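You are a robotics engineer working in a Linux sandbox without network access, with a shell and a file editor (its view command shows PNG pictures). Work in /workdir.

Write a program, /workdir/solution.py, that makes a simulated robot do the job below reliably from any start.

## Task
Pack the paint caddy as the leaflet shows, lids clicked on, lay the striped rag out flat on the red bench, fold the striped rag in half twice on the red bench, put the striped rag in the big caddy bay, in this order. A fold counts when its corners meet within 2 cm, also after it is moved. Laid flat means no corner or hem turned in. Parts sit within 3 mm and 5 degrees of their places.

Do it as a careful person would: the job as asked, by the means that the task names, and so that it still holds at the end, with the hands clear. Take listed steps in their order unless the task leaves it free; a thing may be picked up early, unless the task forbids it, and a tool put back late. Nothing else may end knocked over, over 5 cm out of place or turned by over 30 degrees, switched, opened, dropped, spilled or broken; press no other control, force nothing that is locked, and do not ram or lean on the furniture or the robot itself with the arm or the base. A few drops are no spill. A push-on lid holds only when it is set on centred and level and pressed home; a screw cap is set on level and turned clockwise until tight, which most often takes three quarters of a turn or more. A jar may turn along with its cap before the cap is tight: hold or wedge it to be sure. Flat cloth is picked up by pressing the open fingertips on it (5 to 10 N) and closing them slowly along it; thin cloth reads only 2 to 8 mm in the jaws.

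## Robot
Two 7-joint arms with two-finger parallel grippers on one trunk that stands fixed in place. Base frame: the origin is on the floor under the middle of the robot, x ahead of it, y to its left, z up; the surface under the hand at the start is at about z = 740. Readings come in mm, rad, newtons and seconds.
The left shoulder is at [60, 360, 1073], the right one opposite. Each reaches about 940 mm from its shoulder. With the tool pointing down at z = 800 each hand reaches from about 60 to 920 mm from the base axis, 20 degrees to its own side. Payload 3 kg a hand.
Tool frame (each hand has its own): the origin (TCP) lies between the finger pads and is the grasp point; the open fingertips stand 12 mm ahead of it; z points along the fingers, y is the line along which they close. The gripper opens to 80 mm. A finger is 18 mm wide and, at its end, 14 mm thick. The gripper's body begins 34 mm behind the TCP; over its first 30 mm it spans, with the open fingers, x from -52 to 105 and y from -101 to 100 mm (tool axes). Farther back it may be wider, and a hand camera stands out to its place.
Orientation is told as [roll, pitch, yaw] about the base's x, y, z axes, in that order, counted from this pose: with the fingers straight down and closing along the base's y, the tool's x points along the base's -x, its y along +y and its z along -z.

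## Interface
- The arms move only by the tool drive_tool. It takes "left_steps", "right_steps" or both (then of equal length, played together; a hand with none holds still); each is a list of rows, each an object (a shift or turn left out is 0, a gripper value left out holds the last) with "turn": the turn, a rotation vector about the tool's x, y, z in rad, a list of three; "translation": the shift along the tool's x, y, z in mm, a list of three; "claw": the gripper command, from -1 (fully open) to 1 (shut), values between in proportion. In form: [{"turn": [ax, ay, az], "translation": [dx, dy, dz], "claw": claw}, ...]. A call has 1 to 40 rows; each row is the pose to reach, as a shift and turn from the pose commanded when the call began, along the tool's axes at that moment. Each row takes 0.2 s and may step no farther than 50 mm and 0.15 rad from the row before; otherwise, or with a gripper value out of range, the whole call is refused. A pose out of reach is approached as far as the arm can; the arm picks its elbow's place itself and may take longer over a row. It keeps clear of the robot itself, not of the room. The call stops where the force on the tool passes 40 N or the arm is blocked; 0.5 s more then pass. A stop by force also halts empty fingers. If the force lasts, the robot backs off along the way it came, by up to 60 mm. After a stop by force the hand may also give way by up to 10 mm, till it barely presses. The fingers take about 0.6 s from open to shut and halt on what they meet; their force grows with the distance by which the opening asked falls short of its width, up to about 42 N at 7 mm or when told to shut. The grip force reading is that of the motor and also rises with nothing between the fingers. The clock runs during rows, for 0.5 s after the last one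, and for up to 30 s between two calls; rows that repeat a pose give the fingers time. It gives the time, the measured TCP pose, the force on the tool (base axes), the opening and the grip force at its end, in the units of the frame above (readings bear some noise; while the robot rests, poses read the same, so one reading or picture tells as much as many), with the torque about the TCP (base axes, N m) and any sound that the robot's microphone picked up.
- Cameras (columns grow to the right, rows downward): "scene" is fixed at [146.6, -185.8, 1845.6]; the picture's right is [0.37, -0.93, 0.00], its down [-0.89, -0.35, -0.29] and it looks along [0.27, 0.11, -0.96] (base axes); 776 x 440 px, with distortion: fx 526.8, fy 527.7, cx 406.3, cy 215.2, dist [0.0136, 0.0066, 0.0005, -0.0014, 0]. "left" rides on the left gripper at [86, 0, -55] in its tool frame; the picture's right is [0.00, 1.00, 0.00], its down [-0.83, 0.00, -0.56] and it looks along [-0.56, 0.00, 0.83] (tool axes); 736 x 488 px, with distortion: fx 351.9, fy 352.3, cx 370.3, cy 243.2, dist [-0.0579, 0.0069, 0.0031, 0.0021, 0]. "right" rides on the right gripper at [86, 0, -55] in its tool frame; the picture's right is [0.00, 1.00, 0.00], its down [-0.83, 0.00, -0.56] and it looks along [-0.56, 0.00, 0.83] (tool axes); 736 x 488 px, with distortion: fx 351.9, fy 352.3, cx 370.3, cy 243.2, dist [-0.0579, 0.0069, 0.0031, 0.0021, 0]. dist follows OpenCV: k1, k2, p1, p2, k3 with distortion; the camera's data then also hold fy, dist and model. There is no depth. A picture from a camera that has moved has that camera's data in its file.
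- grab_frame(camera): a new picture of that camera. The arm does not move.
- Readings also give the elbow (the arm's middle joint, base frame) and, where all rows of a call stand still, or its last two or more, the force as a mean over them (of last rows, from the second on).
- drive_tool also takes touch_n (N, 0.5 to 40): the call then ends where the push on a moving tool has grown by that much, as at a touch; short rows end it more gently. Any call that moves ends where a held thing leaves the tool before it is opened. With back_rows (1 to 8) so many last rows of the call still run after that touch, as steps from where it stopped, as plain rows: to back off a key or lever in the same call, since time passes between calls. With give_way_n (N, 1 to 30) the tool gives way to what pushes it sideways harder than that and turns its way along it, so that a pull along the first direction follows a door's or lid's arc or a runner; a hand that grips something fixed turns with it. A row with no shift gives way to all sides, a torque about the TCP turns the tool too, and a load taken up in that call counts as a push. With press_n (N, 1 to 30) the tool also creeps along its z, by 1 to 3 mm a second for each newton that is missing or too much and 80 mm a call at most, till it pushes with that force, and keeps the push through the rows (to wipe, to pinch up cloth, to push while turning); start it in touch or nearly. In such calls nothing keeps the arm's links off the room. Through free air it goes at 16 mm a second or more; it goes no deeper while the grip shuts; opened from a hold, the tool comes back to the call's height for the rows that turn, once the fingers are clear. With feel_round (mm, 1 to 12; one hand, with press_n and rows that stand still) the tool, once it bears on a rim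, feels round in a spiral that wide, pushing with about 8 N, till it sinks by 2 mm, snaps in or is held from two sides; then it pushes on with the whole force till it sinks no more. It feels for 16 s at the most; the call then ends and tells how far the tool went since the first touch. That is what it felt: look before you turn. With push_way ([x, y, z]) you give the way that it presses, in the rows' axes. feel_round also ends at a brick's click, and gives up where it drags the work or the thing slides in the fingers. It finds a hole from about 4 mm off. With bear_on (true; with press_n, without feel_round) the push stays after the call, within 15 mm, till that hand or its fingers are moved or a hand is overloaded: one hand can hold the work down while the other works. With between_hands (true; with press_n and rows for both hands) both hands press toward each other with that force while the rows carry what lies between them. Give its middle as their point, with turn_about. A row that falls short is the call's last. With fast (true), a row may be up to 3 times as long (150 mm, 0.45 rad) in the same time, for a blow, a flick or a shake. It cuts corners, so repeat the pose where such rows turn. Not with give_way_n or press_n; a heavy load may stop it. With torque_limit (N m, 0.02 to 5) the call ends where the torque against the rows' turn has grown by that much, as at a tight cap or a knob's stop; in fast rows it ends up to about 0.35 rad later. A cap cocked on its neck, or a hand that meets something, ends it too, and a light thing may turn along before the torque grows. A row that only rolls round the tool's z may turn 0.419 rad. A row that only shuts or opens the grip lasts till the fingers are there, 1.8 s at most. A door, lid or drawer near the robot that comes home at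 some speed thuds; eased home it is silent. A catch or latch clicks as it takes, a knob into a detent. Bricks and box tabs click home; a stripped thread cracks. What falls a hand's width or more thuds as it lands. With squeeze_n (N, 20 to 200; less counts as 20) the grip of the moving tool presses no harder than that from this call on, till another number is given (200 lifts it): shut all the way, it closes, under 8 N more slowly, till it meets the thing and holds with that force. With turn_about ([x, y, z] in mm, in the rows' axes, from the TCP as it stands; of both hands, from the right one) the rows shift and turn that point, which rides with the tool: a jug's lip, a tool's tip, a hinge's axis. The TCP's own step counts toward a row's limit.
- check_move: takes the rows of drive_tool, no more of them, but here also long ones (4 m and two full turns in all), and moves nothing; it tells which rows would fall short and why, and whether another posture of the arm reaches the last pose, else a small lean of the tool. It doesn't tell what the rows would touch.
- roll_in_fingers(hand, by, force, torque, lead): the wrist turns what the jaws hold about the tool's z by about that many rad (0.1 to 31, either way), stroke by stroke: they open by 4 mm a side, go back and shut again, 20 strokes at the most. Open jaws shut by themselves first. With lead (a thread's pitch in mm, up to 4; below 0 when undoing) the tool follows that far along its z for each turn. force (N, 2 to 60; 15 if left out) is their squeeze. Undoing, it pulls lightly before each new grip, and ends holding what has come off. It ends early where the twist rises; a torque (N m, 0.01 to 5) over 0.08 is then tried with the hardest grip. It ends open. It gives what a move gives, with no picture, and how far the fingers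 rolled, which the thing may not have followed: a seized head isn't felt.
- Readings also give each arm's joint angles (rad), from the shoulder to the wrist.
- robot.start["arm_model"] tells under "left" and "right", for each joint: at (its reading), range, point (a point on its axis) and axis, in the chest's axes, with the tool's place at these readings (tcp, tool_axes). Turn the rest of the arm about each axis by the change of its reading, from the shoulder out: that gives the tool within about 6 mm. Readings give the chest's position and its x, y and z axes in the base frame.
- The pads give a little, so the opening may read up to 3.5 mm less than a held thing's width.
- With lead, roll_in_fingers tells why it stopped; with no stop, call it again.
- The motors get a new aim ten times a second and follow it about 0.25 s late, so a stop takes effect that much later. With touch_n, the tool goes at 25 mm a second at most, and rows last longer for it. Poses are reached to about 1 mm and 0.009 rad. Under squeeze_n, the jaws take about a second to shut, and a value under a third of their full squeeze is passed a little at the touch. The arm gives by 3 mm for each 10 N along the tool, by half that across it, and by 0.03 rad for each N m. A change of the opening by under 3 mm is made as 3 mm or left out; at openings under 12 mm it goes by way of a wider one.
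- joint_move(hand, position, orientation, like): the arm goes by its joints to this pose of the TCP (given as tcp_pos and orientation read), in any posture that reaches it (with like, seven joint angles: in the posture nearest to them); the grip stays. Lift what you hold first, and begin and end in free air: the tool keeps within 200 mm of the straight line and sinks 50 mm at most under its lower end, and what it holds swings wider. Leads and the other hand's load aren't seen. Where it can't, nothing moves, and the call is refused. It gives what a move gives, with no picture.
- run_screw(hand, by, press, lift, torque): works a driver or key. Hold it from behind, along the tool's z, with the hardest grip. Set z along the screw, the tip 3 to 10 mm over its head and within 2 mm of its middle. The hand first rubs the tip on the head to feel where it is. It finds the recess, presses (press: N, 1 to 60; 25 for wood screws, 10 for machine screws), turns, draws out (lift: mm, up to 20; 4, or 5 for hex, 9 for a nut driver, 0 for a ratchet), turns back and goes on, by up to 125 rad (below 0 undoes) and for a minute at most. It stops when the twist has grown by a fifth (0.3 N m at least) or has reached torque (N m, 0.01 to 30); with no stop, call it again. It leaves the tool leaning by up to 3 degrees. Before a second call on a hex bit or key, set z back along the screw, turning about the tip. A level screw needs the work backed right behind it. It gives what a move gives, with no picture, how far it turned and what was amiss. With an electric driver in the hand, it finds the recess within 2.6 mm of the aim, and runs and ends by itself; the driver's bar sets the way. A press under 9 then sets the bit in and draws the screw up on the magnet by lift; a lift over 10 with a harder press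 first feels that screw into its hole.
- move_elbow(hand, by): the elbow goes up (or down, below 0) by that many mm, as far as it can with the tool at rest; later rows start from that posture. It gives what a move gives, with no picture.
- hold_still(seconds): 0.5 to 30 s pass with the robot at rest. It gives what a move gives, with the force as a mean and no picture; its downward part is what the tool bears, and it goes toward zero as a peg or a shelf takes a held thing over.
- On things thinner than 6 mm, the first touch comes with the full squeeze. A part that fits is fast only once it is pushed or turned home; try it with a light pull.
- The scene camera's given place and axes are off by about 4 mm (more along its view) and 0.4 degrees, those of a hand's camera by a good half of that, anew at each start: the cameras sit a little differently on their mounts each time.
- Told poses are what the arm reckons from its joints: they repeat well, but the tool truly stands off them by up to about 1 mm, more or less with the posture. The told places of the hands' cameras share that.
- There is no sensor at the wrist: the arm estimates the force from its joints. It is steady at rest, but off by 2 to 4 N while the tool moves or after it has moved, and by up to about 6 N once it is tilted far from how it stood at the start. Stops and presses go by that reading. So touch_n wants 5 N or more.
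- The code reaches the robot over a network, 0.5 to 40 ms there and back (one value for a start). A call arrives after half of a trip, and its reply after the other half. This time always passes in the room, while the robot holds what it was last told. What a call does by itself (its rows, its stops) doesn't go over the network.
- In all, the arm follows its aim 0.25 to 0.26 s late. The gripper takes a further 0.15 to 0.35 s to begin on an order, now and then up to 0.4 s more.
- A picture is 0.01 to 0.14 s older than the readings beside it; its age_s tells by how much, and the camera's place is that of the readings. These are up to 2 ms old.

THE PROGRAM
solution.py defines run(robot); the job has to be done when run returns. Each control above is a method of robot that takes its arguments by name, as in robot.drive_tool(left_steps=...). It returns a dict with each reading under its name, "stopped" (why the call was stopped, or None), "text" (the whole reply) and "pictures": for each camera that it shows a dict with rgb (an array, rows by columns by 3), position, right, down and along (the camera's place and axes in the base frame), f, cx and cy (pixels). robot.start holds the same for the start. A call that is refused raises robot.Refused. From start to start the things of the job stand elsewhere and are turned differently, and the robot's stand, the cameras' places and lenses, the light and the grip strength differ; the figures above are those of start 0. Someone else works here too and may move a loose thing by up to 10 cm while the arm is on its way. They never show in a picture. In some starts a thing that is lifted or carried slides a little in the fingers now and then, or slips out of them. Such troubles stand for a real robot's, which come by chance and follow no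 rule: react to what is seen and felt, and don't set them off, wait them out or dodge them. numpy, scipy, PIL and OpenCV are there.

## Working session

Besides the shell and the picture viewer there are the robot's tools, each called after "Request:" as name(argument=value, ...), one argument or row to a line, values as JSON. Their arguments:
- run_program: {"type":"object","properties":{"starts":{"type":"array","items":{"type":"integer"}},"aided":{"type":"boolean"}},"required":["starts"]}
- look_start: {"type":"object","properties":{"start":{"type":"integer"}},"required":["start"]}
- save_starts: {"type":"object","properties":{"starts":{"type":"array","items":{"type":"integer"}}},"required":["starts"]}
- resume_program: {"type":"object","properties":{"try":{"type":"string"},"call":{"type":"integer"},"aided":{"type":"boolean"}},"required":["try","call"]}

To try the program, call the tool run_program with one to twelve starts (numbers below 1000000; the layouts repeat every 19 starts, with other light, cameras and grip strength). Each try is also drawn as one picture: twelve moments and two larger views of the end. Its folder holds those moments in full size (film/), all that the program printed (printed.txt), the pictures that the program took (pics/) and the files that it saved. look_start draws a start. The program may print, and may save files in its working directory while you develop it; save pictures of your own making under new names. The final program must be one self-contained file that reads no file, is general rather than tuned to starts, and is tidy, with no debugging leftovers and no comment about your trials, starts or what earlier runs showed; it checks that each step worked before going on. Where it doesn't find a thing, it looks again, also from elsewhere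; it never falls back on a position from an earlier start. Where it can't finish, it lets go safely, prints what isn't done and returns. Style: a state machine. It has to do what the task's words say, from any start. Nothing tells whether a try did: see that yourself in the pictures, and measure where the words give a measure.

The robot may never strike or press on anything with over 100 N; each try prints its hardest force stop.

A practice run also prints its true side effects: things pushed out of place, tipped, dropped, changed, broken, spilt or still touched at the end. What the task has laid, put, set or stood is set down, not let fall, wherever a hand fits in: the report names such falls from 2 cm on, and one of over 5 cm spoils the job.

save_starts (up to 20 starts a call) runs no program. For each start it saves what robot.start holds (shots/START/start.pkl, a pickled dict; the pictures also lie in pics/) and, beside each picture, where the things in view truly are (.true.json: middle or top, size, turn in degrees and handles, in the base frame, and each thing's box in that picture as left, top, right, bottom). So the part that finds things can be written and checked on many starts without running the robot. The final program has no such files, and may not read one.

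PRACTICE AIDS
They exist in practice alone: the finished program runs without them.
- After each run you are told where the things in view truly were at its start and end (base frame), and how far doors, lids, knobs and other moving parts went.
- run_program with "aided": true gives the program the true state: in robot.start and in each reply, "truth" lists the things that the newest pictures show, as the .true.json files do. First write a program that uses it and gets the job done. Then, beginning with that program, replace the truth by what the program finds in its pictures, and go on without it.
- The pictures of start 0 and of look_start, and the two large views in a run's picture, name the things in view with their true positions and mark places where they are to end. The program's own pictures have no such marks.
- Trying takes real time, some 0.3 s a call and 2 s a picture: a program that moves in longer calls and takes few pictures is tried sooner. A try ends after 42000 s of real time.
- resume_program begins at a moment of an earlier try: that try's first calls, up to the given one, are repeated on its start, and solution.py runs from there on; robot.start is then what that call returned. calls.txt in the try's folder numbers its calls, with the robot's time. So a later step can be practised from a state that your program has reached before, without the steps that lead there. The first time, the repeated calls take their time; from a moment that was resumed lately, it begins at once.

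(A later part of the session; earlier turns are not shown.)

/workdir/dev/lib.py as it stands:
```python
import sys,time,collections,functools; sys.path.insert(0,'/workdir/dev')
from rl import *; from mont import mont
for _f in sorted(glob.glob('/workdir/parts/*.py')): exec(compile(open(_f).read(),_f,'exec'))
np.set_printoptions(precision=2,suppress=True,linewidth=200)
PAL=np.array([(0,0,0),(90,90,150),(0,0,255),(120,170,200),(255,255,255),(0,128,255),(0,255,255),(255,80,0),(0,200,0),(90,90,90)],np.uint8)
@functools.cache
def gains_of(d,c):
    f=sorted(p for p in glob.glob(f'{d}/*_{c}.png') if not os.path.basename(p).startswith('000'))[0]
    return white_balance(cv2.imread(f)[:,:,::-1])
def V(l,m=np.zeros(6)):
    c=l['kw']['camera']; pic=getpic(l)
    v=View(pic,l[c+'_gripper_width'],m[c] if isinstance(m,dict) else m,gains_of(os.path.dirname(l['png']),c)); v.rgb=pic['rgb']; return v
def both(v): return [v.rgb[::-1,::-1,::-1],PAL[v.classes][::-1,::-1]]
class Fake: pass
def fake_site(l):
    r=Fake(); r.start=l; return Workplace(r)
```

```bash
cd /workdir; sed -n 280,416p parts/50_rag.py; cat parts/90_main.py
```

```text
    def set_aside(self):
        """Put the rag down on free bench from the one hand that holds it."""
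        place = self.arms.aim[self.site.busy[0]][0]
        height = max(place[2], BENCH_Z + 240)
        path = [(60, height, 0), (0, BENCH_Z + 45, 0)]
        self.drape(at(place, 0), [-1], path, (260, 400), (0.0, -0.5, 0.5), height)
        self.let_go(JAW)

    # -- seeing how far the work has come

    def read_rag(self):
        """See how the rag lies, and go on from there."""
        site = self.site
        site.clutter, self.arms.tolerance = np.zeros((0, 3)), 15.0
        if self.spot is None:
            if self.hangs and self.part_in_bay() is not None:
                return State.CHECK_BAY
            views = [self.blanked(hand, view) for hand, view in zip(HANDS, site.overview(self.hangs + 1))]
            self.spot = rag_on_bench(site, views).middle
        self.see("left", self.spot, (470, 340, 290)[self.folds])
        site.retreat()
        neat, hems = self.is_neat(), self.outline.hems(self.held_at)
        share = self.outline.area / (RAG_LONG * RAG_SHORT)
        if hems and share > 0.85 and self.smoothed < (1 if neat else 2):
            self.strokes = self.outline.wanting(*hems[0], corners=not self.smoothed)
            return State.SMOOTH_RAG
        if self.folds == 2 and share < 0.35 and not self.smoothed:
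            return State.UNCURL_RAG
        if neat:
            self.done = self.folds + 1
            return (State.FOLD_ONCE, State.FOLD_TWICE, State.STOW_RAG)[self.folds]
        return self.begin_anew(hems)

    def begin_anew(self, hems):
        """Spread the rag by a long edge if one lies open; else hang it, if it is folded near a loose corner."""
        self.tips = sorted(self.outline.tips(), key=lambda tip: norm(tip - self.corners[3]))[:1] if self.folds else []
        self.short_hangs, self.done, self.folds = 2 * (self.folds == 2), 0, 0
        return State.SPREAD_RAG if self.spreads < 4 and self.take_edge(hems) else State.HANG_RAG

    def is_neat(self):
        """Whether the outline is the oblong that the folds made so far should give."""
        self.corners = self.outline.corners(self.yaw if self.folds else None)
        sides, (least, most) = side_lengths(self.corners), NEAT_SIZES[self.folds]
        return ((least < sides.min(axis=1)).all() and (sides.max(axis=1) < most).all()
                and self.outline.gaps(self.corners).max() < NEAT_GAPS[self.folds]
                and (self.folds or self.outline.bluntness(self.corners).max() < 24)
                and self.outline.area > 0.97 * sides.mean(axis=1).prod())

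    def part_in_bay(self):
        """Look into the big bay; gives the middle of what lies in it of the rag, if anything does."""
        site = self.site
        view = site.find_caddy_from_above()
        try:
            self.outline = rag_in_bay(site, view)
        except Setback:
            return None
        cells = self.outline.grid.xy
        inside = self.outline.mask & (abs(within(site.caddy, cells) - BAY_MIDDLE) < BAY_HALF).all(axis=-1)
        depth = ndimage.distance_transform_edt(inside) * self.outline.grid.cell
        return cells[depth > 0.9 * depth.max()].mean(axis=0) if depth.max() > 20 else None

    # -- laying it flat

    def take_edge(self, hems):
        """Pinch both ends of the first of these long edges that is in reach; false if none is."""
        for right, left, way in hems[:2]:
            yaw, poses = between(right, left)[2], {}
            for hand, tip in (("left", left), ("right", right)):
                spot, square = tip + 20 * self.outline.inward(tip), yaw - SIDE[hand] * math.pi / 2
                poses.update(first_of(self.pinch_pose(hand, spot, square + spin) for spin in (0.0, -0.3, 0.3, -0.6)))
            if len(poses) == 2:
                self.spreads, self.facing, inward = self.spreads + 1, way, -way * heading(yaw)
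                self.approach(poses, 44)
                self.pinch(tilted(poses, inward, 0.02), 44, 0.4 * inward)
                return True
        return False

    def tip_grip(self, tips, depth):
        """A hand and its pose for pinching the rag this far from one of its tips, and the way that tip points."""
        for hand in HANDS:
            for tip in tips:
                outward = bearing(-self.outline.inward(tip))
                place = at(tip - depth * heading(outward), PINCH_Z)
                choices = itertools.product((0.2, LEAST_BEND), (0.0, -0.15, 0.15, -0.3, 0.3), (-1, -3, 1, 3, -2, 2))
                for bend, lean, spin in choices:
                    poses = {hand: (place, attitude(outward + spin * math.pi / 4, lean))}
                    if wrist_bend(hand, *poses[hand]) > bend and self.can_pinch(poses):
                        return hand, poses, outward
        raise Setback("the rag is out of reach")

    def hang_rag(self):
        """Lift the rag and trail it onto the bench: what hangs lowest, and lies last, is a corner.

        A tip is taken with a narrow pinch, and with a wide one after a miss. Where layers cling together,
        so that the rag hangs short, a narrow pinch well inside takes the top one alone.
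        """
        site, arms = self.site, self.arms
        self.hangs, self.spreads = self.hangs + 1, 0
        depth, opening = (85, 40) if self.short_hangs % 3 == 2 else (55, 60) if self.misses % 2 else (19, 40)
        hand, poses, outward = self.tip_grip([*self.tips, *np.roll(self.outline.tips(), -(self.hangs // 3), axis=0)], depth)
        place, axes = poses[hand]
        site.go(hand, place + 100 * UP, axes, opening=opening)
        self.misses += 1
        self.pinch(poses, opening)
        self.misses = 0
        if hand == "right":
            self.set_aside()
            return State.READ_RAG
        facing = np.clip(wrap(bearing(axes[:, 1]) - outward + 0.8) - 0.8, -2.6, 0.9)
        frame = at(place, bearing(axes[:, 1]) - facing)
        tail = {h: (np.array([-450, 0, PINCH_Z]), attitude(-math.pi / 2 * (h == "left"))) for h in HANDS}
        lane = self.drape(frame, [1], TRAIL_PATH, (500, 200), np.radians([90, 75, 105, 60, 120]), BENCH_Z + 170,
                          lambda way: [tail])
        outline = self.see("right", placed(lane, (-370, 0)), 380)
        self.tips = outline.points[[within(lane, outline.points)[:, 0].argmin()]]
        if norm(self.tips[0] - lane[:2]) > 375:
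            self.short_hangs = 0
            return State.SPAN_RAG
        self.short_hangs += 1
        arms.move(hand, at(arms.aim[hand][0], BENCH_Z + 40))
        self.let_go(JAW)
        return State.HANG_RAG

    def span_rag(self):
        """Hold the rag by two opposite corners and lay it down: the other two then point away from the hands."""
        arms, outline, tip = self.arms, self.outline, self.tips[0]
        axis = unit(arms.aim["left"][0][:2] - tip)
        stripes = outline.stripes(tip + 50 * axis, 70)
        way = math.copysign(1, wrap(bearing(stripes) - bearing(axis), math.pi))
        inward = outline.inward(tip)
        poses = self.pinch_pose("right", tip + 20 * inward, bearing(inward) + way * 0.7)
        if not poses:
            arms.move("left", at(arms.aim["left"][0], BENCH_Z + 40))
            self.let_go(JAW)
            return State.HANG_RAG
        self.approach(poses, 40)


# ---------------------------------------------------------------- the job

RAG_STEPS = ("laid out flat", "folded once", "folded twice", "in the big bay")
MOST_SETBACKS, MOST_STEPS = 40, 400


def run_states(robot, steps, state):
    """Go from state to state till one is reached that is not among these steps."""
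    setbacks = 0
    for _ in range(MOST_STEPS):
        if state not in steps:
            return state
        try:
            state = steps[state]()
        except (Setback, robot.Refused) as trouble:
            print(f"Setback in {state.name}: {trouble}")
            setbacks += 1
            state = State.RECOVER if setbacks < MOST_SETBACKS else State.GIVE_UP
    return State.GIVE_UP


def give_up(robot, packer, folder):
    """Put down what is held, take the hands away and tell what is left undone."""
    for step in (packer.let_go, folder.recover):
        try:
            step()
        except (Setback, robot.Refused) as trouble:
            print(f"Setback while letting go: {trouble}")
    undone = [f"the {title(name)} is not in its place" for name in PARTS if name not in packer.site.packed]
    undone += [f"the rag is not {step}" for step in RAG_STEPS[folder.done:]]
    print("Not done: " + "; ".join(undone) + ".")


def run(robot):
    site = Workplace(robot)
    packer, folder = Packer(site), Folder(site)
    packing = {State.SURVEY: packer.survey, State.CHOOSE: packer.choose, State.SEARCH: packer.search,
               State.NUDGE: packer.nudge, State.PICK: packer.pick, State.SET_DOWN: packer.set_down,
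               State.SEAT_POT: packer.seat_pot, State.FIT_LID: packer.fit_lid, State.LAY_BRUSH: packer.lay_brush,
               State.TRIM_BRUSH: packer.trim_brush, State.CHECK_CADDY: packer.check_caddy,
               State.RECOVER: packer.recover}
    folding = {State.READ_RAG: folder.read_rag, State.HANG_RAG: folder.hang_rag, State.SPAN_RAG: folder.span_rag,
               State.SPREAD_RAG: folder.spread_rag, State.SMOOTH_RAG: folder.smooth_rag,
               State.FOLD_ONCE: folder.fold_over, State.FOLD_TWICE: folder.fold_over,
               State.UNCURL_RAG: folder.uncurl_rag, State.TURN_RAG: folder.turn_rag, State.STOW_RAG: folder.stow_rag,
               State.CENTRE_RAG: folder.centre_rag, State.CHECK_BAY: folder.check_bay, State.RECOVER: folder.recover}
    state = run_states(robot, packing, State.SURVEY)
    state = run_states(robot, folding, state)
    if state is State.DONE:
        print("Done: the caddy is packed, and the rag lies folded in its big bay.")
    else:
        give_up(robot, packer, folder)
```

```bash
cd /workdir; cat parts/45_cloth.py; cat dev/v059.py; cat dev/s_q.py; cat dev/s_stow.py; cat dev/rl.py; df -h /workdir | tail -1; du -sh data runs
```

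```text
# ---------------------------------------------------------------- seeing the rag

RAG_LONG, RAG_SHORT, STRIPE_PITCH = 429.0, 292.0, 47.2
QUADRANTS = np.array([(-1, -1), (1, -1), (1, 1), (-1, 1)])


def tint(colours, channel):
    """How far red outweighs another channel."""
    return (colours[..., 0] - colours[..., channel]) / (colours[..., 0] + colours[..., channel] + 1e-3)


def handy(yaw):
    """Of a frame's yaw and its opposite, the one at which the hands can work on its y axis without crossing."""
    return wrap(yaw + math.pi / 4, math.pi) - math.pi / 4


class Outline:
    """The rag's shape from above: of the cells that look like cloth, the patch with the most stripes."""

    def __init__(self, grid, cloth, blue, shown):
        blobs, count = ndimage.label(ndimage.binary_opening(cloth & shown, np.ones((2, 2))))
        striped = ndimage.sum_labels(blue & (blobs > 0), blobs, np.arange(count + 1)) * grid.cell ** 2
        if striped.max() < 150:
            raise Setback("the rag is not to be seen")
        self.grid = grid
        self.mask = ndimage.binary_fill_holes(blobs == striped.argmax())
        self.blue = blue & self.mask
        contours = cv2.findContours(self.mask.astype(np.uint8), cv2.RETR_EXTERNAL, cv2.CHAIN_APPROX_NONE)[0]
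        cells = tuple(max(contours, key=len)[:, 0, ::-1].T)
        self.points = grid.xy[cells]
        self.cut = ndimage.binary_dilation(~shown, iterations=3)[cells]
        self.middle = grid.xy[self.mask].mean(axis=0)
        self.area = self.mask.sum() * grid.cell ** 2
        slope_x, slope_y = np.gradient(cv2.GaussianBlur(self.blue.astype(np.float32), (0, 0), 1.5))
        self.grain = (slope_x + 1j * slope_y) ** 2

    def corners(self, yaw=None):
        """Where its four straightened sides meet, in the order of QUADRANTS for a frame at about this yaw.

        Without a yaw, the frame's x runs along the longer sides.
        """
        middle, size, degrees = cv2.minAreaRect(self.points.astype(np.float32))
        turn = math.radians(degrees) + (math.pi / 2 if size[0] < size[1] else 0.0)
        turn = handy(turn) if yaw is None else yaw + wrap(turn - yaw, math.pi / 2)
        lines = []
        for angle in turn + np.arange(-2, 2) * math.pi / 2:
            out, along = within(np.array([*middle, angle]), self.points).T
            side = (out > out.max() - 30) & (abs(along) < 0.85 * along.max())
            slope, offset = least_squares(lambda line: line[0] * along[side] + line[1] - out[side] if side.any() else 0,
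                                          (0.0, out.max() - 3), loss="soft_l1").x
            normal = heading(angle) - np.clip(slope, -0.3, 0.3) * heading(angle + math.pi / 2)
            lines.append([*normal, normal @ middle + offset + self.grid.cell / 2])
        meeting = np.stack([lines, np.roll(lines, -1, axis=0)], axis=1)
        return np.linalg.solve(meeting[..., :2], meeting[..., 2:])[..., 0]

    def gaps(self, spots):
        """How far the outline stays from each of these spots."""
        return np.linalg.norm(self.points - spots[:, None], axis=2).min(axis=1)

    def bluntness(self, corners):
        """How wide the outline is just behind the tip of each corner; one that is turned in leaves it wide."""
        widths = []
        for before, corner, after in zip(np.roll(corners, 1, axis=0), corners, np.roll(corners, -1, axis=0)):
            depth, across = within(at(corner, bearing(unit(before - corner) + unit(after - corner))), self.points).T
            widths.append(np.ptp(across[depth < depth.min() + 7]))
        return np.array(widths)

    def near(self, spot, reach):
        return np.linalg.norm(self.grid.xy - spot, axis=2) < reach

    def inward(self, tip):
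        return unit(self.grid.xy[self.mask & self.near(tip, 45)].mean(axis=0) - tip)

    def tips(self):
        """Where the outline comes to a point, those most like a corner first."""
        disc = cv2.getStructuringElement(cv2.MORPH_ELLIPSE, (int(22 / self.grid.cell) * 2 + 1,) * 2).astype(np.float32)
        filled = self.grid.read(cv2.filter2D(self.mask.astype(np.float32), -1, disc / disc.sum()), self.points)
        pointed = (filled == ndimage.minimum_filter1d(filled, 31, mode="wrap")) & (filled < 0.47)
        pointed &= ~ndimage.maximum_filter1d(self.cut, 9, mode="wrap")
        merit = np.linalg.norm(self.points - self.middle, axis=1) / 1500 - filled
        return self.points[pointed][np.argsort(-merit[pointed])]

    def stripes(self, spot, reach):
        """The direction of the stripes near a spot; they run along the rag's long sides."""
        return heading(np.angle(self.grain[self.near(spot, reach)].sum()) / 2 + math.pi / 2)

    def hems(self, suspect):
        """The long edges that lie open from tip to tip, the cleanest first, but one at a suspect place last.

        Each is given as its right tip, its left tip, and the way it faces along the x of the frame between them.
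        A long edge runs with the stripes beside it; with no hem turned in, it also keeps their spacing.
        """
        found, slopes = [], np.arange(-0.2, 0.201, 0.005)
        cells, grain, blue = self.grid.xy[self.mask], self.grain[self.mask], self.blue[self.mask]
        for right, left in itertools.combinations(sorted(self.tips(), key=lambda tip: tip @ (0.35, 1)), 2):
            frame, length = between(right, left), norm(left - right)
            way = -math.copysign(1, within(frame, self.middle)[0])
            out, along = (within(frame, cells) * (way, 1)).T
            close, beside = (-65 < out) & (out < 0), blue & (-105 < out) & (out < -12)
            if not -95 < length - RAG_LONG < 25 or (close & blue).sum() * self.grid.cell ** 2 < 500 or not beside.any():
                continue
            parallel = (grain[close].sum() * np.exp(-2j * frame[2])).real / abs(grain[close]).sum()
            waves = np.exp(2j * math.pi * (out[beside] + 3 - slopes[:, None] * along[beside]) / STRIPE_PITCH).mean(axis=1)
            best = abs(waves).argmax()
            astray = max(abs(np.angle(waves[best])) * STRIPE_PITCH / math.pi, abs(slopes[best]) * length)
            cost = astray + abs(length - RAG_LONG) / 4 + 60 * (norm(frame[:2] - suspect) < 80)
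            if parallel > 0.75:
                found.append((cost - 40 * abs(waves[best]) - 200 * parallel, right, left, way))
        return [hem[1:] for hem in sorted(found, key=lambda hem: hem[0])]

    def wanting(self, right, left, way, corners):
        """Bare spots, or corners, that a flat rag with this long edge would reach, each with its outward way."""
        frame = between(right, left)
        along = within(frame, self.points)[:, 1]
        frame = subframe(frame, -way * (RAG_SHORT / 2 - 2), (along.max() + along.min()) / 2)
        rim = np.array([spot for spot in patch(-1, 1, -1, 1, 4, 6) if abs(spot).max() == 1])
        spots = placed(frame, rim * (RAG_SHORT / 2 - 3, RAG_LONG - np.ptp(along) / 2))
        bare = (self.gaps(spots) > 9) & ~self.grid.read(self.mask, spots) | corners & (abs(rim).min(axis=1) == 1)
        return [(spot, heading(frame[2] + bearing(np.trunc(side)))) for spot, side in zip(spots[bare], rim[bare])]

    def pattern(self, frame, reach):
        """A pattern, in this frame, by which to find again the part of the outline near the frame's y axis."""
        local = within(frame, self.grid.xy)
        depth = ndimage.distance_transform_edt(self.mask) + ndimage.distance_transform_edt(~self.mask)
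        band = (depth * self.grid.cell < 9) & (abs(local[..., 0]) < reach)
        return [(local[band & self.mask][::7], NOT_BARE, 1.0), (local[band & ~self.mask][::7], votes(BARE), 1.0)]


def side_lengths(corners):
    """Lengths of the two sides along x, and of the two along y."""
    return np.linalg.norm(np.roll(corners, -1, axis=0) - corners, axis=1).reshape(2, 2).T


def between(right, left):
    """The frame midway between two spots whose y axis runs from the first to the second."""
    return np.array([*(right + left)[:2] / 2, wrap(bearing(left - right) - math.pi / 2)])


def subframe(frame, x, y, yaw=0.0):
    return np.array([*placed(frame, (x, y)), frame[2] + yaw])


def rag_on_bench(site, views):
    grid = Grid(site.bench, 640, 2.0)
    cells = grid.level(BENCH_Z + 3)
    seen = np.array([view.classes_at(cells) for view in views])
    redness = np.array([tint(view.colours_at(cells), 1) for view in views])
    shown = (seen != HIDDEN) & site.on_bench(cells, 8)
    if not np.isin(seen[shown], BARE).any():
        raise Setback("the bench is not to be seen")
    bare = shown & (redness > 0.58 * np.median(redness[shown & np.isin(seen, BARE)]))
    return Outline(grid, ~bare.any(axis=0), (seen == BLUE).any(axis=0), shown.any(axis=0))


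def rag_in_bay(site, view):
    grid = Grid(placed(site.caddy, BAY_MIDDLE), 260, 1.5)
    cells = grid.level(CADDY_FLOOR + 5)
    seen, warmth = view.classes_at(cells), tint(view.colours_at(cells), 2)
    rim = placed(site.caddy, [[at(BAY_MIDDLE + xy, CADDY_TOP) for xy in border(*(BAY_HALF + 3), 20)]])
    shown = (seen != HIDDEN) & (within(site.caddy, grid.xy)[..., 1] > BAY_MIDDLE[1] - BAY_HALF[1] - 10)
    return Outline(grid, warmth < 0.72 * np.median(tint(view.colours_at(rim), 2)), seen == BLUE, shown)

CAP = 5400
_ne3 = Folder.is_neat
def _neat3(self):
    r = _ne3(self); t = self.site.robot.truth['striped rag']
    c = np.array(t['own_corners'], float)
    if self.folds == 2: r = np.ptp(c[:, :2], axis=0).max() < 40
    return r
Folder.is_neat = _neat3
_un = Folder.uncurl_rag
def _uncurl(self):
    fr = between(self.corners[0], self.corners[3])
    T(self.site, 'curled', fr, None); r = _un(self); T(self.site, 'uncurled', fr, 'left')
    return r
Folder.uncurl_rag = _uncurl
def bayframe(site): return subframe(site.caddy, 0, 0, -math.pi / 2)
_dab = Folder.dab
def _dab2(self, hand, place):
    if hand == 'right': T(self.site, 'laid', bayframe(self.site), 'right')
    _dab(self, hand, place)
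Folder.dab = _dab2
_tc = Folder.take_crease
def _take(self, frame, length):
    r = _tc(self, frame, length); T(self.site, f'taken {r[0]:.0f}/{r[1]:.0f}', bayframe(self.site), 'right')
    return r
Folder.take_crease = _take
_st = Folder.stow_rag
def _stow(self):
    site = self.site
    T(site, 'staged', bayframe(site), None)
    return _st(self)
Folder.stow_rag = _stow
_cb = Folder.check_bay
def _bay(self):
    r = _cb(self)
    if r is State.DONE:
        site = self.site
        T(site, 'bay', bayframe(site), None)
        c = np.array(site.robot.truth['striped rag']['own_corners'], float)[:, :2].mean(axis=0)
        for yaw, pitch, roll, d in [(0.0, 0.6, 0, 200), (0.8, -0.1, 0, 200)]:
            site.look_at('right', at(c, 750), d, attitude(yaw, pitch, roll)); print('CLOSE bay', site.robot.n)
        if _tm.time() - site.robot.t0 < CAP - 1000:
            print('RAG again'); self.folds = 0
            return _cb(self)
    return r
Folder.check_bay = _bay
import sys,glob,re,ast,numpy as np
def attempts(runs):
  out=[]
  for run in runs:
    for d in sorted(glob.glob(f'/workdir/runs/{run}_start*/'),key=lambda d:int(d.split('start')[1][:-1])):
        s=d.split('start')[1][:-1]; st=''; A=None; k=0; q0=None; t0=None
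        for line in open(d+'printed.txt'):
            if line.startswith('=='): st=line.split()[1]
            if line.startswith('== FOLD_ONCE'): k+=1; A=dict(run=run,s=s,k=k,q0=q0,t0=t0); out.append(A)
            m=re.match(r'QUAD (\d) (\w+) (\[\[.*?\]\]) (\[.*?\]) (\S+)',line)
            if m:
                q=(np.array(ast.literal_eval(m.group(3))),np.array(ast.literal_eval(m.group(4))),float(m.group(5)),m.group(2)); f=int(m.group(1))
                if f==0: q0=q
                elif A is not None:
                    A.setdefault(f'q{f}',q)
                    if st=='CHECK_BAY': A['qb']=q
                    elif f==2: A['qt']=q
            m=re.match(r'TRUE (\d) (\[\[.*?\]\])',line)
            if m:
                c=np.array(ast.literal_eval(m.group(2)),float)
                if m.group(1)=='0': t0=c
                elif A is not None:
                    A.setdefault('t'+m.group(1),c)
                    if st=='CHECK_BAY': A['tb']=c
            m=re.match(r'RAG (mid|over|gone|stroked|refound|hands|bay|staged) (\[\[.*?\]\]|\[.*?\])',line)
            if not m or A is None or st not in('FOLD_ONCE','FOLD_TWICE','STOW_RAG'): continue
            c=np.array(ast.literal_eval(m.group(2)),float); key=m.group(1)+{'FOLD_ONCE':'1','FOLD_TWICE':'2','STOW_RAG':''}[st]
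            if key=='mid1': A['order']=np.array([(0 if z<50 else 1) if y<0 else (3 if z<50 else 2) for _,y,z in c]).argsort()
            A[key]=c[A['order']] if c.shape==(4,3) else c
  return out
def spread(c,n=2): return np.linalg.norm((c[:,None]-c)[...,:n],axis=2).max()
if __name__=='__main__':
  I=lambda a:' '.join('%3d'%v for v in np.ravel(a))
  for A in attempts(sys.argv[1:]):
    if 'stroked1' not in A or 'q1' not in A: continue
    c=A['stroked1']; t=f"{A['s']:>3}.{A['k']} flat {I(A['q0'][0])} | F1 {I(A['q1'][0])} g {I(A['q1'][1])} near {I((c[1]-c[0])[:2])} far {I((c[2]-c[3])[:2])}"
    if 'stroked2' in A and 'q2' in A:
        c=A['stroked2']; t+=f" | F2 {I(A['q2'][0])} g {I(A['q2'][1][[0,3]])} dx {np.ptp(c[:,0]):2.0f} dy {np.ptp(c[:,1]):2.0f} xy {spread(c):2.0f}"
        if 'qb' in A: t+=f" | B {I(A['qb'][0])} {spread(A['tb']):2.0f}"
    print(t)
import sys,glob,re,ast,numpy as np
I=lambda a:' '.join('%3d'%v for v in np.ravel(a))
for run in sys.argv[1:]:
    for d in sorted(glob.glob(f'/workdir/runs/{run}_start*/'),key=lambda d:int(d.split('start')[1][:-1])):
        s=d.split('start')[1][:-1]; st=''; k=0; order=None; S={}
        for line in open(d+'printed.txt'):
            if line.startswith('=='): st=line.split()[1]
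            if line.startswith('== FOLD_ONCE'): k+=1
            m=re.match(r'RAG (mid|staged|taken \S+|laid|bay|final|curled|uncurled) (\[\[.*?\]\]).* w (\[.*?\])',line)
            if not m: continue
            c=np.array(ast.literal_eval(m.group(2)),float); key=m.group(1)
            if key=='mid':
                if st=='FOLD_ONCE': order=np.array([(0 if z<50 else 1) if y<0 else (3 if z<50 else 2) for _,y,z in c]).argsort()
                continue
            c=c[order]; rel=(c-c[0])[1:]
            f=lambda c:f"x {I((c-c[0])[1:,0])} y {I((c-c[0])[1:,1])} z {I(c[:,2])} d{np.linalg.norm(c[:,None]-c,axis=2).max():3.0f}"
            if key=='staged': S={'staged':f(c)}
            elif key.startswith('taken'): S['taken']=f"{key[6:]:>4} w{ast.literal_eval(m.group(3))[1]:.1f}"
            elif key=='bay': print(f'{s}.{k}',S['staged'],'|',S.get('taken'),'|',f(c))
import pickle,glob,os,sys,json,cv2,numpy as np
def readlog(d):
    L=[]
    with open(d+'/log.pkl','rb') as f:
        while True:
            try: L.append(pickle.load(f))
            except EOFError: break
    prev={}; known={}
    for l in L[::-1]: known.update({t['name']:t for t in l.get('truth') or []})
    for l in L:
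        l['fresh']=[t['name'] for t in l.get('truth') or []]
        known.update({t['name']:t for t in l.get('truth') or []}); l['truth']=list(known.values())
    for l in L:
        if 'left_tcp_pos' in l: prev={k:v for k,v in l.items() if k.startswith(('left_','right_','time'))}
        else: l.update(prev)
    pics=sorted([p for p in glob.glob(d+'/pics/*.png') if not os.path.basename(p).startswith('000')],key=lambda p:int(os.path.basename(p).split('_')[0]))
    G=[l for l in L if l['call']=='grab_frame']
    for l,p in zip(G,pics[len(pics)-len(G):] if len(pics)>=len(G) else pics): l['png']=p
    return L
def getpic(l):
    c=l['kw']['camera']; d=dict(l['cams'][c]); d['rgb']=np.ascontiguousarray(cv2.imread(l['png'])[:,:,::-1]); return d
def tagged(d):
    tags=[l[4:].strip() for l in open(d+'/printed.txt') if l.startswith('PIC')]
    return list(zip(tags,[l for l in readlog(d) if l['call']=='grab_frame']))
def tr(l,n):
    return next((t for t in l.get('truth') or [] if t['name']==n),None)
def states(d):
    """pictures with the state they were taken in"""
    import re
    st={}; cur=''
    for line in open(d+'/printed.txt'):
        if line.startswith('=='): cur=line[3:].strip()
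        m=re.match(r'\s+#(\d+) ',line)
        if m: st[int(m.group(1))]=cur
    return [(st.get(l['n'],''),l) for l in readlog(d) if l['call']=='grab_frame']
/dev/vda        252G   22G   60G  28% /
6.7G	data
7.3G	runs
```

```bash
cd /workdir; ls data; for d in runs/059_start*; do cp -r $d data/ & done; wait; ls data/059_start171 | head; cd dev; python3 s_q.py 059
```

```text
034_start104
034_start114
034_start117
034_start119
034_start120
034_start122
034_start125
034_start127
034_start130
034_start78
034_start91
034_start96
041_start133
041_start135
041_start137
041_start139
041_start140
041_start141
041_start143
041_start145
041_start146
041_start148
041_start150
041_start151
042_start153
042_start155
042_start156
042_start157
042_start158
042_start160
042_start162
042_start163
042_start165
042_start167
042_start168
042_start169
corners.pkl
cu034.pkl
pre.pkl
calls.txt
film
film.png
log.pkl
pics
printed.txt
solution.py
171.1 flat 432 431 296 292 | F1 297 291 216 215 g   1   2   1   4 near   4  -2 far  -4  -5 | F2 148 150 226 216 g   3   1 dx  6 dy  5 xy  6 | B 145 158 214 225 37
171.2 flat 433 433 292 293 | F1 299 288 216 215 g   2   4   3   2 near  -8   8 far  -2  -3 | F2 149 160 230 217 g   6   2 dx 26 dy  8 xy 26 | B 156 162 219 221 39
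171.3 flat 433 432 295 291 | F1 296 290 217 220 g   1   1   1   6 near -18  10 far -16  -2 | F2 148 153 228 223 g   7   4 dx  9 dy 23 xy 23 | B 146 147 222 229 30
172.1 flat 435 437 294 294 | F1 298 299 218 219 g   3   2   2   2 near   0  -4 far   1  -5 | F2 155 160 226 219 g   3   2 dx 16 dy  4 xy 16 | B 154 157 218 213 13
172.2 flat 434 430 295 294 | F1 297 295 217 218 g   3   5   2   1 near   4  -4 far   6   0 | F2 155 158 224 219 g   5   2 dx  9 dy  3 xy  9 | B 152 156 218 216 12
172.3 flat 434 435 288 296 | F1 298 304 219 217 g   2   5  10   2 near   2  10 far  12   4
172.4 flat 435 434 291 296 | F1 300 298 222 215 g   3   4   1   1 near   7  -5 far  -3  -2
173.1 flat 436 432 294 290 | F1 299 297 222 217 g   2   5   6   9 near  24  -6 far  -9 -11
173.2 flat 436 433 293 293 | F1 297 292 219 216 g   5   2   0   4 near   6   2 far   0  -1 | F2 154 154 225 216 g   1   3 dx 12 dy  8 xy 13 | B 150 149 217 219  9
174.1 flat 432 437 294 297 | F1 298 297 215 219 g   6   3  10   1 near   4   2 far  -8 -28
176.1 flat 438 436 294 295 | F1 301 307 218 219 g   1   4   5   7 near   9  -4 far   0  -8
176.2 flat 440 435 297 297 | F1 301 301 220 219 g   4   2   2   4 near   5  -4 far  -4  -4 | F2 153 155 227 217 g   1   2 dx 12 dy  5 xy 12 | B 151 150 219 218 11
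178.1 flat 427 434 297 296 | F1 301 297 216 219 g   3   3   1   2 near   1  -6 far   3  -1 | F2 153 161 224 217 g   1   5 dx 27 dy  6 xy 27 | B 143 160 215 221 18
178.2 flat 432 433 293 296 | F1 299 300 219 215 g   3   3   7   6 near  -7   1 far  -7 -13 | F2 153 157 224 221 g   7   2 dx 10 dy  8 xy 11 | B 153 150 215 221 12
178.3 flat 435 430 288 297 | F1 301 291 216 217 g   4   6   4   3 near   3   4 far  -8  -5 | F2 150 155 223 223 g   7   3 dx 16 dy  7 xy 17 | B 148 155 212 218 20
180.1 flat 436 425 290 297 | F1 296 305 221 217 g   3   2  13   4 near  -1  -6 far -15 -13
180.2 flat 436 432 293 290 | F1 293 299 217 215 g   2   3   2   1 near   8  -9 far  -3  -8 | F2 150 153 224 220 g   3   4 dx 11 dy  1 xy 11 | B 149 152 217 221  8
182.1 flat 437 427 286 298 | F1 301 296 220 218 g   3   1  17   4 near   7  -2 far -23 -19
182.2 flat 436 431 297 293 | F1 301 296 213 218 g   3   3   0   2 near   2  -3 far   7   2 | F2 152 156 231 217 g   7   6 dx 20 dy  5 xy 21 | B 152 161 219 237 47
182.3 flat 434 436 295 297 | F1 302 293 216 217 g   3   2   1   1 near   0   0 far   0  -1 | F2 154 155 226 219 g   3   1 dx  7 dy  1 xy  7 | B 151 151 220 219  6
183.1 flat 424 431 293 299 | F1 303 295 219 219 g   2   2  17   2 near -15  -1 far  -3 -19
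183.2 flat 434 436 295 296 | F1 300 301 221 219 g   3   1   3   1 near  -4  -4 far  -1  -8 | F2 155 161 227 215 g   5   1 dx 12 dy 12 xy 14 | B 151 156 216 216 13
183.3 flat 432 435 291 291 | F1 301 294 217 214 g   2   2   3   2 near  -4   2 far  -6  -6 | F2 154 164 223 219 g   2   7 dx 25 dy 11 xy 25 | B 147 167 212 223 24
185.1 flat 431 438 291 296 | F1 301 288 217 214 g   5   3   1   1 near  -1   5 far   8 -14
185.2 flat 435 433 297 290 | F1 297 294 217 216 g   1   3   1   3 near  -4   4 far  22 -10 | F2 150 155 224 214 g   6   7 dx 11 dy 25 xy 25 | B 147 153 217 215 23
187.1 flat 432 429 290 296 | F1 299 298 217 218 g   2   4   1   7 near   9  -1 far   0  -4 | F2 152 150 224 224 g   5   6 dx  7 dy 11 xy 13 | B 152 148 220 221 10
189.1 flat 433 437 296 293 | F1 298 300 218 215 g   2   1   3   8 near  13  -1 far  -5  -5 | F2 152 154 224 218 g   1   1 dx 13 dy 10 xy 16 | B 151 155 213 218 21
189.2 flat 425 428 290 294 | F1 298 294 215 214 g   2   3   1   0 near  -3   1 far   2   0 | F2 153 151 224 220 g   0   3 dx  6 dy  5 xy  7 | B 149 148 218 222 10
189.3 flat 427 426 290 294 | F1 297 295 214 215 g   3   1   3   2 near   9  -5 far   3 -14
```

```bash
cd /workdir/dev; python3 s_stow.py 059; cd ..; grep -h "^Setback" runs/059_start*/printed.txt | sed 's/[0-9.]\+/N/g' | sort | uniq -c | sort -rn | head -20; for d in runs/059_start*; do echo $d $(grep -E "^==" $d/printed.txt | awk '{print $2}' | grep -E "RAG|FOLD|BAY|RECOV" | sed 's/READ_RAG/./; s/HANG_RAG/H/; s/SPAN_RAG/P/; s/SPREAD_RAG/S/; s/SMOOTH_RAG/m/; s/FOLD_ONCE/1/; s/FOLD_TWICE/2/; s/UNCURL_RAG/u/; s/TURN_RAG/t/; s/STOW_RAG/w/; s/CENTRE_RAG/c/; s/CHECK_BAY/B/; s/RECOVER/R/' | tr -d '\n.'); done
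```

```text
171.1 x  -2   0   7 y  -5   0  -2 z   2   3  14  13 d 14 | -0/21 w9.3 | x   1   4  37 y  -4   0   6 z   8  10  21  26 d 42
171.2 x   2 -13  17 y   8   5   8 z   3   3  10  17 d 31 | -0/21 w11.8 | x  12  -1  37 y   9   9   1 z  12   9  18  23 d 39
171.3 x   3  -7   0 y  21  23   4 z   1   2  10  17 d 26 | -0/21 w4.5 | x   5  12  20 y  22  19  -4 z   7   9  27  24 d 34
172.1 x  -4 -15  -3 y   0  -2   2 z   1   2   9   6 d 17 | -92/9 w3.4 | x  -4 -10   3 y  -4  -3  -1 z   8   9  15  12 d 13
172.2 x  -1 -12  -1 y  -1  -2   3 z   1   2  11   4 d 16 | -91/9 w4.0 | x  -1  -8   3 y  -4  -5   0 z   7   8  19  11 d 15
173.2 x  -1 -11   1 y  -7   1  -2 z   1   2   2  13 d 17 | -0/9 w5.6 | x   0  -3   5 y  -6   3   0 z   7   8  10  19 d 13
176.2 x  -6 -12  -4 y  -5  -3  -7 z   2   1   3  12 d 13 | -0/9 w3.8 | x  -4 -11  -8 y  -3  -1  -6 z   7   7   9  21 d 17
178.1 x  -1 -25 -14 y   6  -2   0 z   1   4   1   5 d 25 | -0/21 w10.4 | x  -2 -15   1 y   5  -6  -1 z   7   9  12  12 d 17
178.2 x  -3  -7   5 y   5   8   5 z   1   3   5   7 d 13 | -90/9 w4.3 | x  -2  -1   8 y  -2   8   4 z   7   8  12  13 d 13
178.3 x   1 -10   5 y  -3   6   0 z   1   3   4  16 d 20 | -91/9 w4.3 | x   3  -8  12 y   0   6   3 z   7   9  11  23 d 24
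180.2 x  -2 -11  -1 y  -1   0   1 z   1   3   3   8 d 11 | -0/9 w3.4 | x  -2  -8  -3 y   0   2   3 z   7   9  10  13 d  9
182.3 x   0  -7   2 y   0  -2   1 z   1   3  15   8 d 16 | -0/9 w4.5 | x   0  -5  -2 y  -1  -3   0 z   8   9  20  18 d 13
183.2 x  -4 -12   1 y   2  -1  -8 z   1   2   7   8 d 15 | -92/9 w3.9 | x  -4  -5   8 y   0  -1  -1 z   7  15  20  17 d 14
183.3 x  -2 -18   5 y   2  -7  -3 z   1   3   7  17 d 25 | -91/9 w3.9 | x   2 -17   7 y   3  -6  -2 z   7  11  17  24 d 25
185.2 x   7  13  14 y   3 -19   0 z   1   3   5   8 d 23 | -91/9 w3.4 | x   5  15  19 y   1 -17   2 z   7   9  11  18 d 23
187.1 x  -3  -2   2 y  -9   2   2 z   1   1   3   5 d 13 | -0/9 w3.5 | x  -2  -4  -4 y  -8   2   2 z   7   8   9  10 d 10
189.1 x  -5  -6   8 y -11  -1  -1 z   4   2   5   8 d 17 | -92/9 w5.8 | x  -3  -1  16 y  -6   7   4 z  10   9  12  15 d 22
189.2 x   0  -5   0 y   4  -1   4 z   2   4   6   7 d  7 | -0/9 w4.0 | x  -4 -10  -8 y   6   3   6 z   8   8  12  13 d 11
      6 Setback in HANG_RAG: the rag is not in the left hand
      4 Setback in READ_RAG: the move was stopped (stopped in row N (left hand): the force on the tool passed its limit at N N (the readings are from after the stop); the commanded pose is now the measured one)
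      2 Setback in SPREAD_RAG: the move was stopped (stopped in row N (right hand): the held thing left the tool; the commanded pose is now the measured one)
      2 Setback in SPAN_RAG: the move was stopped (stopped in row N (right hand): the held thing left the tool; the commanded pose is now the measured one)
      2 Setback in SEARCH: a hand fell short of its aim
      2 Setback in HANG_RAG: the move was stopped (stopped in row N (left hand): the force on the tool passed its limit at N N (the readings are from after the stop); the commanded pose is now the measured one)
      1 Setback in SPREAD_RAG: the rag's edge does not come taut
      1 Setback in SPREAD_RAG: the move was stopped (stopped in row N (left hand): the held thing left the tool; the commanded pose is now the measured one)
      1 Setback in SET_DOWN: the move was stopped (stopped in row N (left hand): the held thing left the tool; the commanded pose is now the measured one)
      1 Setback in SEAT_POT: the move was stopped (stopped in row N (right hand): the held thing left the tool; the commanded pose is now the measured one)
      1 Setback in PICK: the yellow pot is no longer where it was
      1 Setback in PICK: the orange pot is no longer where it was
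      1 Setback in HANG_RAG: the move was stopped (stopped in row N (left hand): the held thing left the tool; the commanded pose is now the measured one)
runs/059_start171 HRHHPSPm12uwtwBcBHPSPm12uwtwBcBHRHHHHPSPmmSPm12uwtwB
runs/059_start172 HPSPmmSPm12uwtwBcBHHPSPm12uwtwBcBHHHHPSPmmSPm1HPSPmmSPm1HH
runs/059_start173 HPSPm1HHHHHPSPSPmm12uwtwBHHHHHPSPmmSPmmSPmmRHPSPSPmmSPm
runs/059_start174 HPSPmmSPm1HPSPmmSPRHHHHHPSPSPmmSPmmSPmmHPSPRSPSPHHRHRHPSPSPmmSPm
runs/059_start176 HPSPmmSPmmSPm1HPSPmmSPm12uwtwBHHHHPSPmmSPm1SPmmSPmmHPSPmmSPm
runs/059_start178 HPSPmm12uwtwBHPRSPmmSPm12uwtwBcBHHHHPSPm12uwtwBcB
runs/059_start180 HRHHPSPmmSPmmSPm1HPSPmmSPm12uwtwBcBHPSPRHHPHPHPSPmmSPmmSPmmSPmmHPSPm
runs/059_start182 RHPHPSPm1HRHHRHHPRHPSPmmSPmmSPm12uwtwBcBHPSPmmSPRHPSPm12uwtwBcB
runs/059_start183 HPSPRmmSPm1HPSPmmSPm12uwtwBcBHHHHHPSPSPm12uwtwBcB
runs/059_start185 HHPSPRHPSPSPmm1HPSPmmSPm12uwtwBcBHPSPmmSPmmSPSPmmHPSPSPmmSPSPmmH
runs/059_start187 RHRHPHPSPm12uwtwBHPSPmmSPmmSPmmSPmmHPSPmmSPmmSPmmSPmmHPSPmmSP
runs/059_start189 RRRRHRHPHPSPSPmmSPmm12uwtwBcBHHHPSPm12uwtwBcBHHHPRSPSPm12HHH
```

```bash
cd /workdir/dev; cat v_flat.py; cat s_flip.py; cat x7.py | head -80; grep -E "^(==|RAG|QUAD|TRUE|CRASH|Setback)" ../runs/059_start182/printed.txt | cut -c1-220 | sed -n 48,75p
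```

```text
from mksite import *
from s_q import attempts
def flats(d):
    site,S=mksite(d); out=[]; last=''; cur=[]
    for s,l in S:
        if s.startswith('READ_RAG'):
            if s!=last: cur=[]
            cur.append(l)
        if s.startswith('FOLD_ONCE') and s!=last: out.append(cur)
        last=s
    return site,out
if __name__=='__main__':
    rows=[]
    for a in sys.argv[2:]:
        s,k=a.split('.'); site,F=flats(f'/workdir/data/{sys.argv[1]}_start{s}'); ls=[l for l in F[int(k)-1] if l['kw']['camera']=='left']; l=ls[-1]
        o,v=outline_of(site,l); q=o.corners(); c=np.array(tr(l,'striped rag')['own_corners'],float)
        c=c[[np.linalg.norm(c[:,:2]-p,axis=1).argmin() for p in q]]
        print(a,len(ls),'gaps',o.gaps(q).round(),'true off',np.linalg.norm(c[:,:2]-q,axis=1).round(),'z',c[:,2]-740,side_lengths(q).round().ravel())
        row=[]
        for p,t in zip(q,c):
            u=v.project(at(p,743)); x,y=u.round().astype(int); pad=cv2.copyMakeBorder(v.rgb[:,:,::-1],60,60,60,60,0)
            im=cv2.resize(pad[y+20:y+100,x+20:x+100],None,fx=3,fy=3,interpolation=cv2.INTER_CUBIC)
            f=lambda w:tuple(((w-(x,y)+40.5)*3).round().astype(int).tolist())
            cv2.circle(im,f(u),3,(0,255,0),1); cv2.circle(im,f(v.project(t)),3,(0,255,255),1)
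            im=im[::-1,::-1].copy(); cv2.putText(im,f"{a} z{t[2]-740:.0f}",(3,14),0,0.5,(0,255,255),1); row.append(im)
        rows.append(np.hstack(row))
    if len(rows)%2: rows.append(rows[0]*0)
    cv2.imwrite('/workdir/view/flat.png',np.vstack([np.hstack(rows[k:k+2]) for k in range(0,len(rows),2)]))
from lib import *
import re,ast
res=collections.defaultdict(list)
for run in sys.argv[1:]:
  for d in sorted(glob.glob(f'/workdir/data/{run}_start*')):
    L={l['n']:l for l in readlog(d)}; T=open(d+'/printed.txt').read().split('\n'); s=d.split('start')[1]; n=0; q=None; prev=''; hist=''
    for i,line in enumerate(T):
        m=re.match(r'\s+#(\d+) ',line)
        if m: n=int(m.group(1))
        if line.startswith('QUAD'): q=line
        if line.startswith('== SPREAD'):
            l=L[n]; fr=between(np.array(l['right_tcp_pos']),np.array(l['left_tcp_pos'])); c=within(fr,np.array(tr(l,'striped rag')['centre'],float)); facing=-int(np.sign(c[0]))
            before=tr(l,'striped rag')['lies_open']; way=None; qs=[]; ok=None
            for l2 in T[i+1:]:
                m=re.match(r'\s+#(\d+) ',l2)
                if m: k=int(m.group(1))
                if l2.startswith('RAG over') and way is None:
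                    l=L[k]; fr=between(np.array(l['right_tcp_pos']),np.array(l['left_tcp_pos'])); way=-int(np.sign(within(fr,np.array(tr(l,'striped rag')['centre'],float))[0]))
                if l2.startswith('QUAD'):
                    m=re.match(r'QUAD (\d) (\w+) (\[\[.*?\]\]) (\[.*?\]) (\S+)',l2); a=np.array(ast.literal_eval(m.group(3))); qs.append(f"{a[0].min():.0f}/{a[1].min():.0f}/{a[1].max():.0f} g{np.array(ast.literal_eval(m.group(4))).astype(int)}")
                if l2.startswith('==') and l2.split()[1] in('SPREAD_RAG','HANG_RAG','FOLD_ONCE'): ok=l2.split()[1]=='FOLD_ONCE'; break
            if way is None or ok is None: continue
            res[(way!=facing,way,before>0.8)].append(ok)
            print(s,f'open {before:.2f} facing {facing:2d} way {way:2d}','FLIP' if way!=facing else '    ','OK ' if ok else '-- ',' > '.join(qs))
for k,v in sorted(res.items()): print('flip,way,re',k,sum(v),len(v))

def T(site, tag, frame=None, cam='scene'):
    if cam: site.robot.grab_frame(camera=cam)
    t = site.robot.truth['striped rag']; c = np.array(t['own_corners'], float)
    if frame is not None: c = within(frame, c)
    print('RAG', tag, (c - (0, 0, 740)).round().astype(int).tolist(), t['lies_open'], t['top_z'] - 740, 'w', [site.arms.width(h) for h in HANDS], '#', site.robot.n)
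    return c
_fa = Folder.find_again
def _find_again(self, frame, guess, reach):
    l = _fa(self, frame, guess, reach); self.last = l
    print('RAG refound', ((l - guess) * (1, 1, 57.3)).round(1).tolist()); T(self.site, 'mid', l, None)
    return l
Folder.find_again = _find_again
_lh = Folder.let_hem_go
def _lgo(self, way):
    fr = getattr(self, 'last', None)
    T(self.site, 'over', fr, None)
    if fr is not None: print('RAG hands', [(within(fr, self.arms.place(h)) - (0, 0, 740)).round().tolist() for h in HANDS])
    _lh(self, way)
    T(self.site, 'gone', fr, 'left'); self.site.robot.grab_frame(camera='right')
Folder.let_hem_go = _lgo
_sh = Folder.stroke_hem
def _stroke(self, *a):
    _sh(self, *a); T(self.site, 'stroked', subframe(self.last, -a[-1], 0), 'left'); self.site.robot.grab_frame(camera='right'); self.last = None
Folder.stroke_hem = _stroke
_pt = Folder.pull_taut
def _pull(self, slack):
    fr = between(self.arms.aim['right'][0], self.arms.aim['left'][0]); T(self.site, f"lifted {norm(self.arms.aim['right'][0] - self.arms.aim['left'][0]) / 2:.0f}", fr, 'left')
    r = _pt(self, slack); T(self.site, f'taut {r:.0f}', fr, 'left'); self.site.robot.grab_frame(camera='right')
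    return r
Folder.pull_taut = _pull
def go_on(f, state, n):
    steps = dict(FOLD_ONCE=f.fold_over, FOLD_TWICE=f.fold_over)
    for _ in range(n):
        print('==', state.name, round(_tm.time() - f.site.robot.t0), '#', f.site.robot.n)
        if state in (State.DONE, State.HANG_RAG): break
        state = (steps.get(state.name) or getattr(f, state.name.lower()))()
_lb = Folder.left_behind
def _left(self, source):
    r = _lb(self, source); T(self.site, f'behind {r}', source, 'right')
    return r
Folder.left_behind = _left
_pi = Folder.pinch
def _pinch(self, poses, opening, anchor=(0, 0), check=True):
    _pi(self, poses, opening, anchor, check)
    if not check:
        for h in HANDS: self.site.robot.grab_frame(camera=h)
Folder.pinch = _pinch
== CHOOSE ('brush', None) 423
== CHECK_CADDY ('brush', None) 423
== READ_RAG  425
QUAD 0 False [[240.0, 286.0], [166.0, 83.0]] [10.0, 12.0, 12.0, 21.0] 0.906 [39.0, 34.0, 16.0, 17.0]
== HANG_RAG  431
== SPAN_RAG  528
== READ_RAG  638
QUAD 0 False [[309.0, 228.0], [212.0, 131.0]] [4.0, 0.0, 1.0, 36.0] 1.25 [27.0, 18.0, 23.0, 105.0]
== HANG_RAG  643
== SPAN_RAG  748
== READ_RAG  847
QUAD 0 False [[444.0, 311.0], [230.0, 233.0]] [8.0, 4.0, 35.0, 44.0] 0.895 [21.0, 6.0, 30.0, 30.0]
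== SPREAD_RAG  876
RAG lifted 192 [[-2, -198, 318], [21, -215, 80], [12, 204, 28], [-1, 209, 290]] 0.15 318.0 w [2.8, 2.8] # 314
RAG taut 34 [[0, -203, 328], [4, -210, 48], [4, 217, 28], [0, 226, 290]] 0.11 328.0 w [2.8, 2.8] # 318
RAG over [[644, 17, 76], [393, 32, 1], [412, 461, 1], [664, 446, 45]] 0.9 76.0 w [2.8, 2.8] # 322
RAG gone [[677, 14, 6], [393, 32, 1], [413, 460, 1], [697, 442, 1]] 0.98 11.0 w [39.8, 39.8] # 325
== READ_RAG  981
QUAD 0 False [[437.0, 426.0], [287.0, 297.0]] [11.0, 7.0, 3.0, 4.0] 1.0 [21.0, 18.0, 18.0, 21.0]
== SMOOTH_RAG  985
== READ_RAG  1059
QUAD 0 True [[437.0, 427.0], [286.0, 298.0]] [10.0, 7.0, 3.0, 2.0] 1.0 [21.0, 21.0, 16.0, 21.0]
TRUE 0 [[678, 14, 746], [393, 32, 741], [412, 462, 741], [702, 442, 741]] xy 521 3d 521 0.98 750.0
== FOLD_ONCE  1062
RAG refound [17.0, 6.0, -3.6]
RAG mid [[122, 117, 138], [153, -142, 113], [4, -142, 1], [-1, 148, 1]] 0.52 138.0 w [2.8, 2.5] # 362
RAG over [[10, 122, 38], [35, -139, 26], [4, -142, 1], [-1, 148, 1]] 0.49 43.0 w [2.8, 2.5] # 365
RAG hands [[28.0, 107.0, 34.0], [25.0, -113.0, 34.0]]
```

```bash
cd /workdir/dev; python3 v_flat.py 059 173.1 174.1 180.1 182.1 183.1 185.1 185.2 171.3 171.1 172.1 178.1 187.1 2>&1 | tail -14
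```

```text
180.1 1 gaps [7. 6. 3. 4.] true off [5. 4. 4. 2.] z [1. 1. 1. 1.] [437. 426. 291. 297.]
182.1 1 gaps [10.  7.  3.  2.] true off [9. 6. 5. 1.] z [1. 1. 6. 1.] [437. 427. 286. 298.]
183.1 1 gaps [1. 1. 5. 9.] true off [3. 5. 3. 8.] z [10.  9.  2.  1.] [424. 431. 293. 299.]
185.1 1 gaps [3. 7. 3. 0.] true off [4. 5. 5. 2.] z [ 1.  2. 11. 10.] [431. 438. 291. 296.]
185.2 1 gaps [5. 2. 3. 1.] true off [5. 3. 2. 5.] z [ 2. 10.  1. 10.] [435. 433. 297. 290.]
171.3 1 gaps [3. 9. 2. 4.] true off [1. 9. 2. 5.] z [ 9.  4. 11.  1.] [433. 432. 295. 291.]
171.1 1 gaps [7. 6. 1. 4.] true off [2. 7. 4. 1.] z [ 2.  1. 12.  1.] [431. 432. 296. 292.]
172.1 1 gaps [1. 1. 2. 3.] true off [3. 3. 4. 1.] z [11. 11. 11.  1.] [435. 437. 294. 294.]
178.1 2 gaps [ 5. 38.  6.  9.] true off [3. 1. 3. 9.] z [1. 1. 1. 9.] [426. 435. 297. 296.]
Traceback (most recent call last):
  File "/workdir/dev/v_flat.py", line 22, in <module>
    im=cv2.resize(pad[y+20:y+100,x+20:x+100],None,fx=3,fy=3,interpolation=cv2.INTER_CUBIC)
cv2.error: OpenCV(4.12.0) /io/opencv/modules/imgproc/src/resize.cpp:4208: error: (-215:Assertion failed) !ssize.empty() in function 'resize'
```

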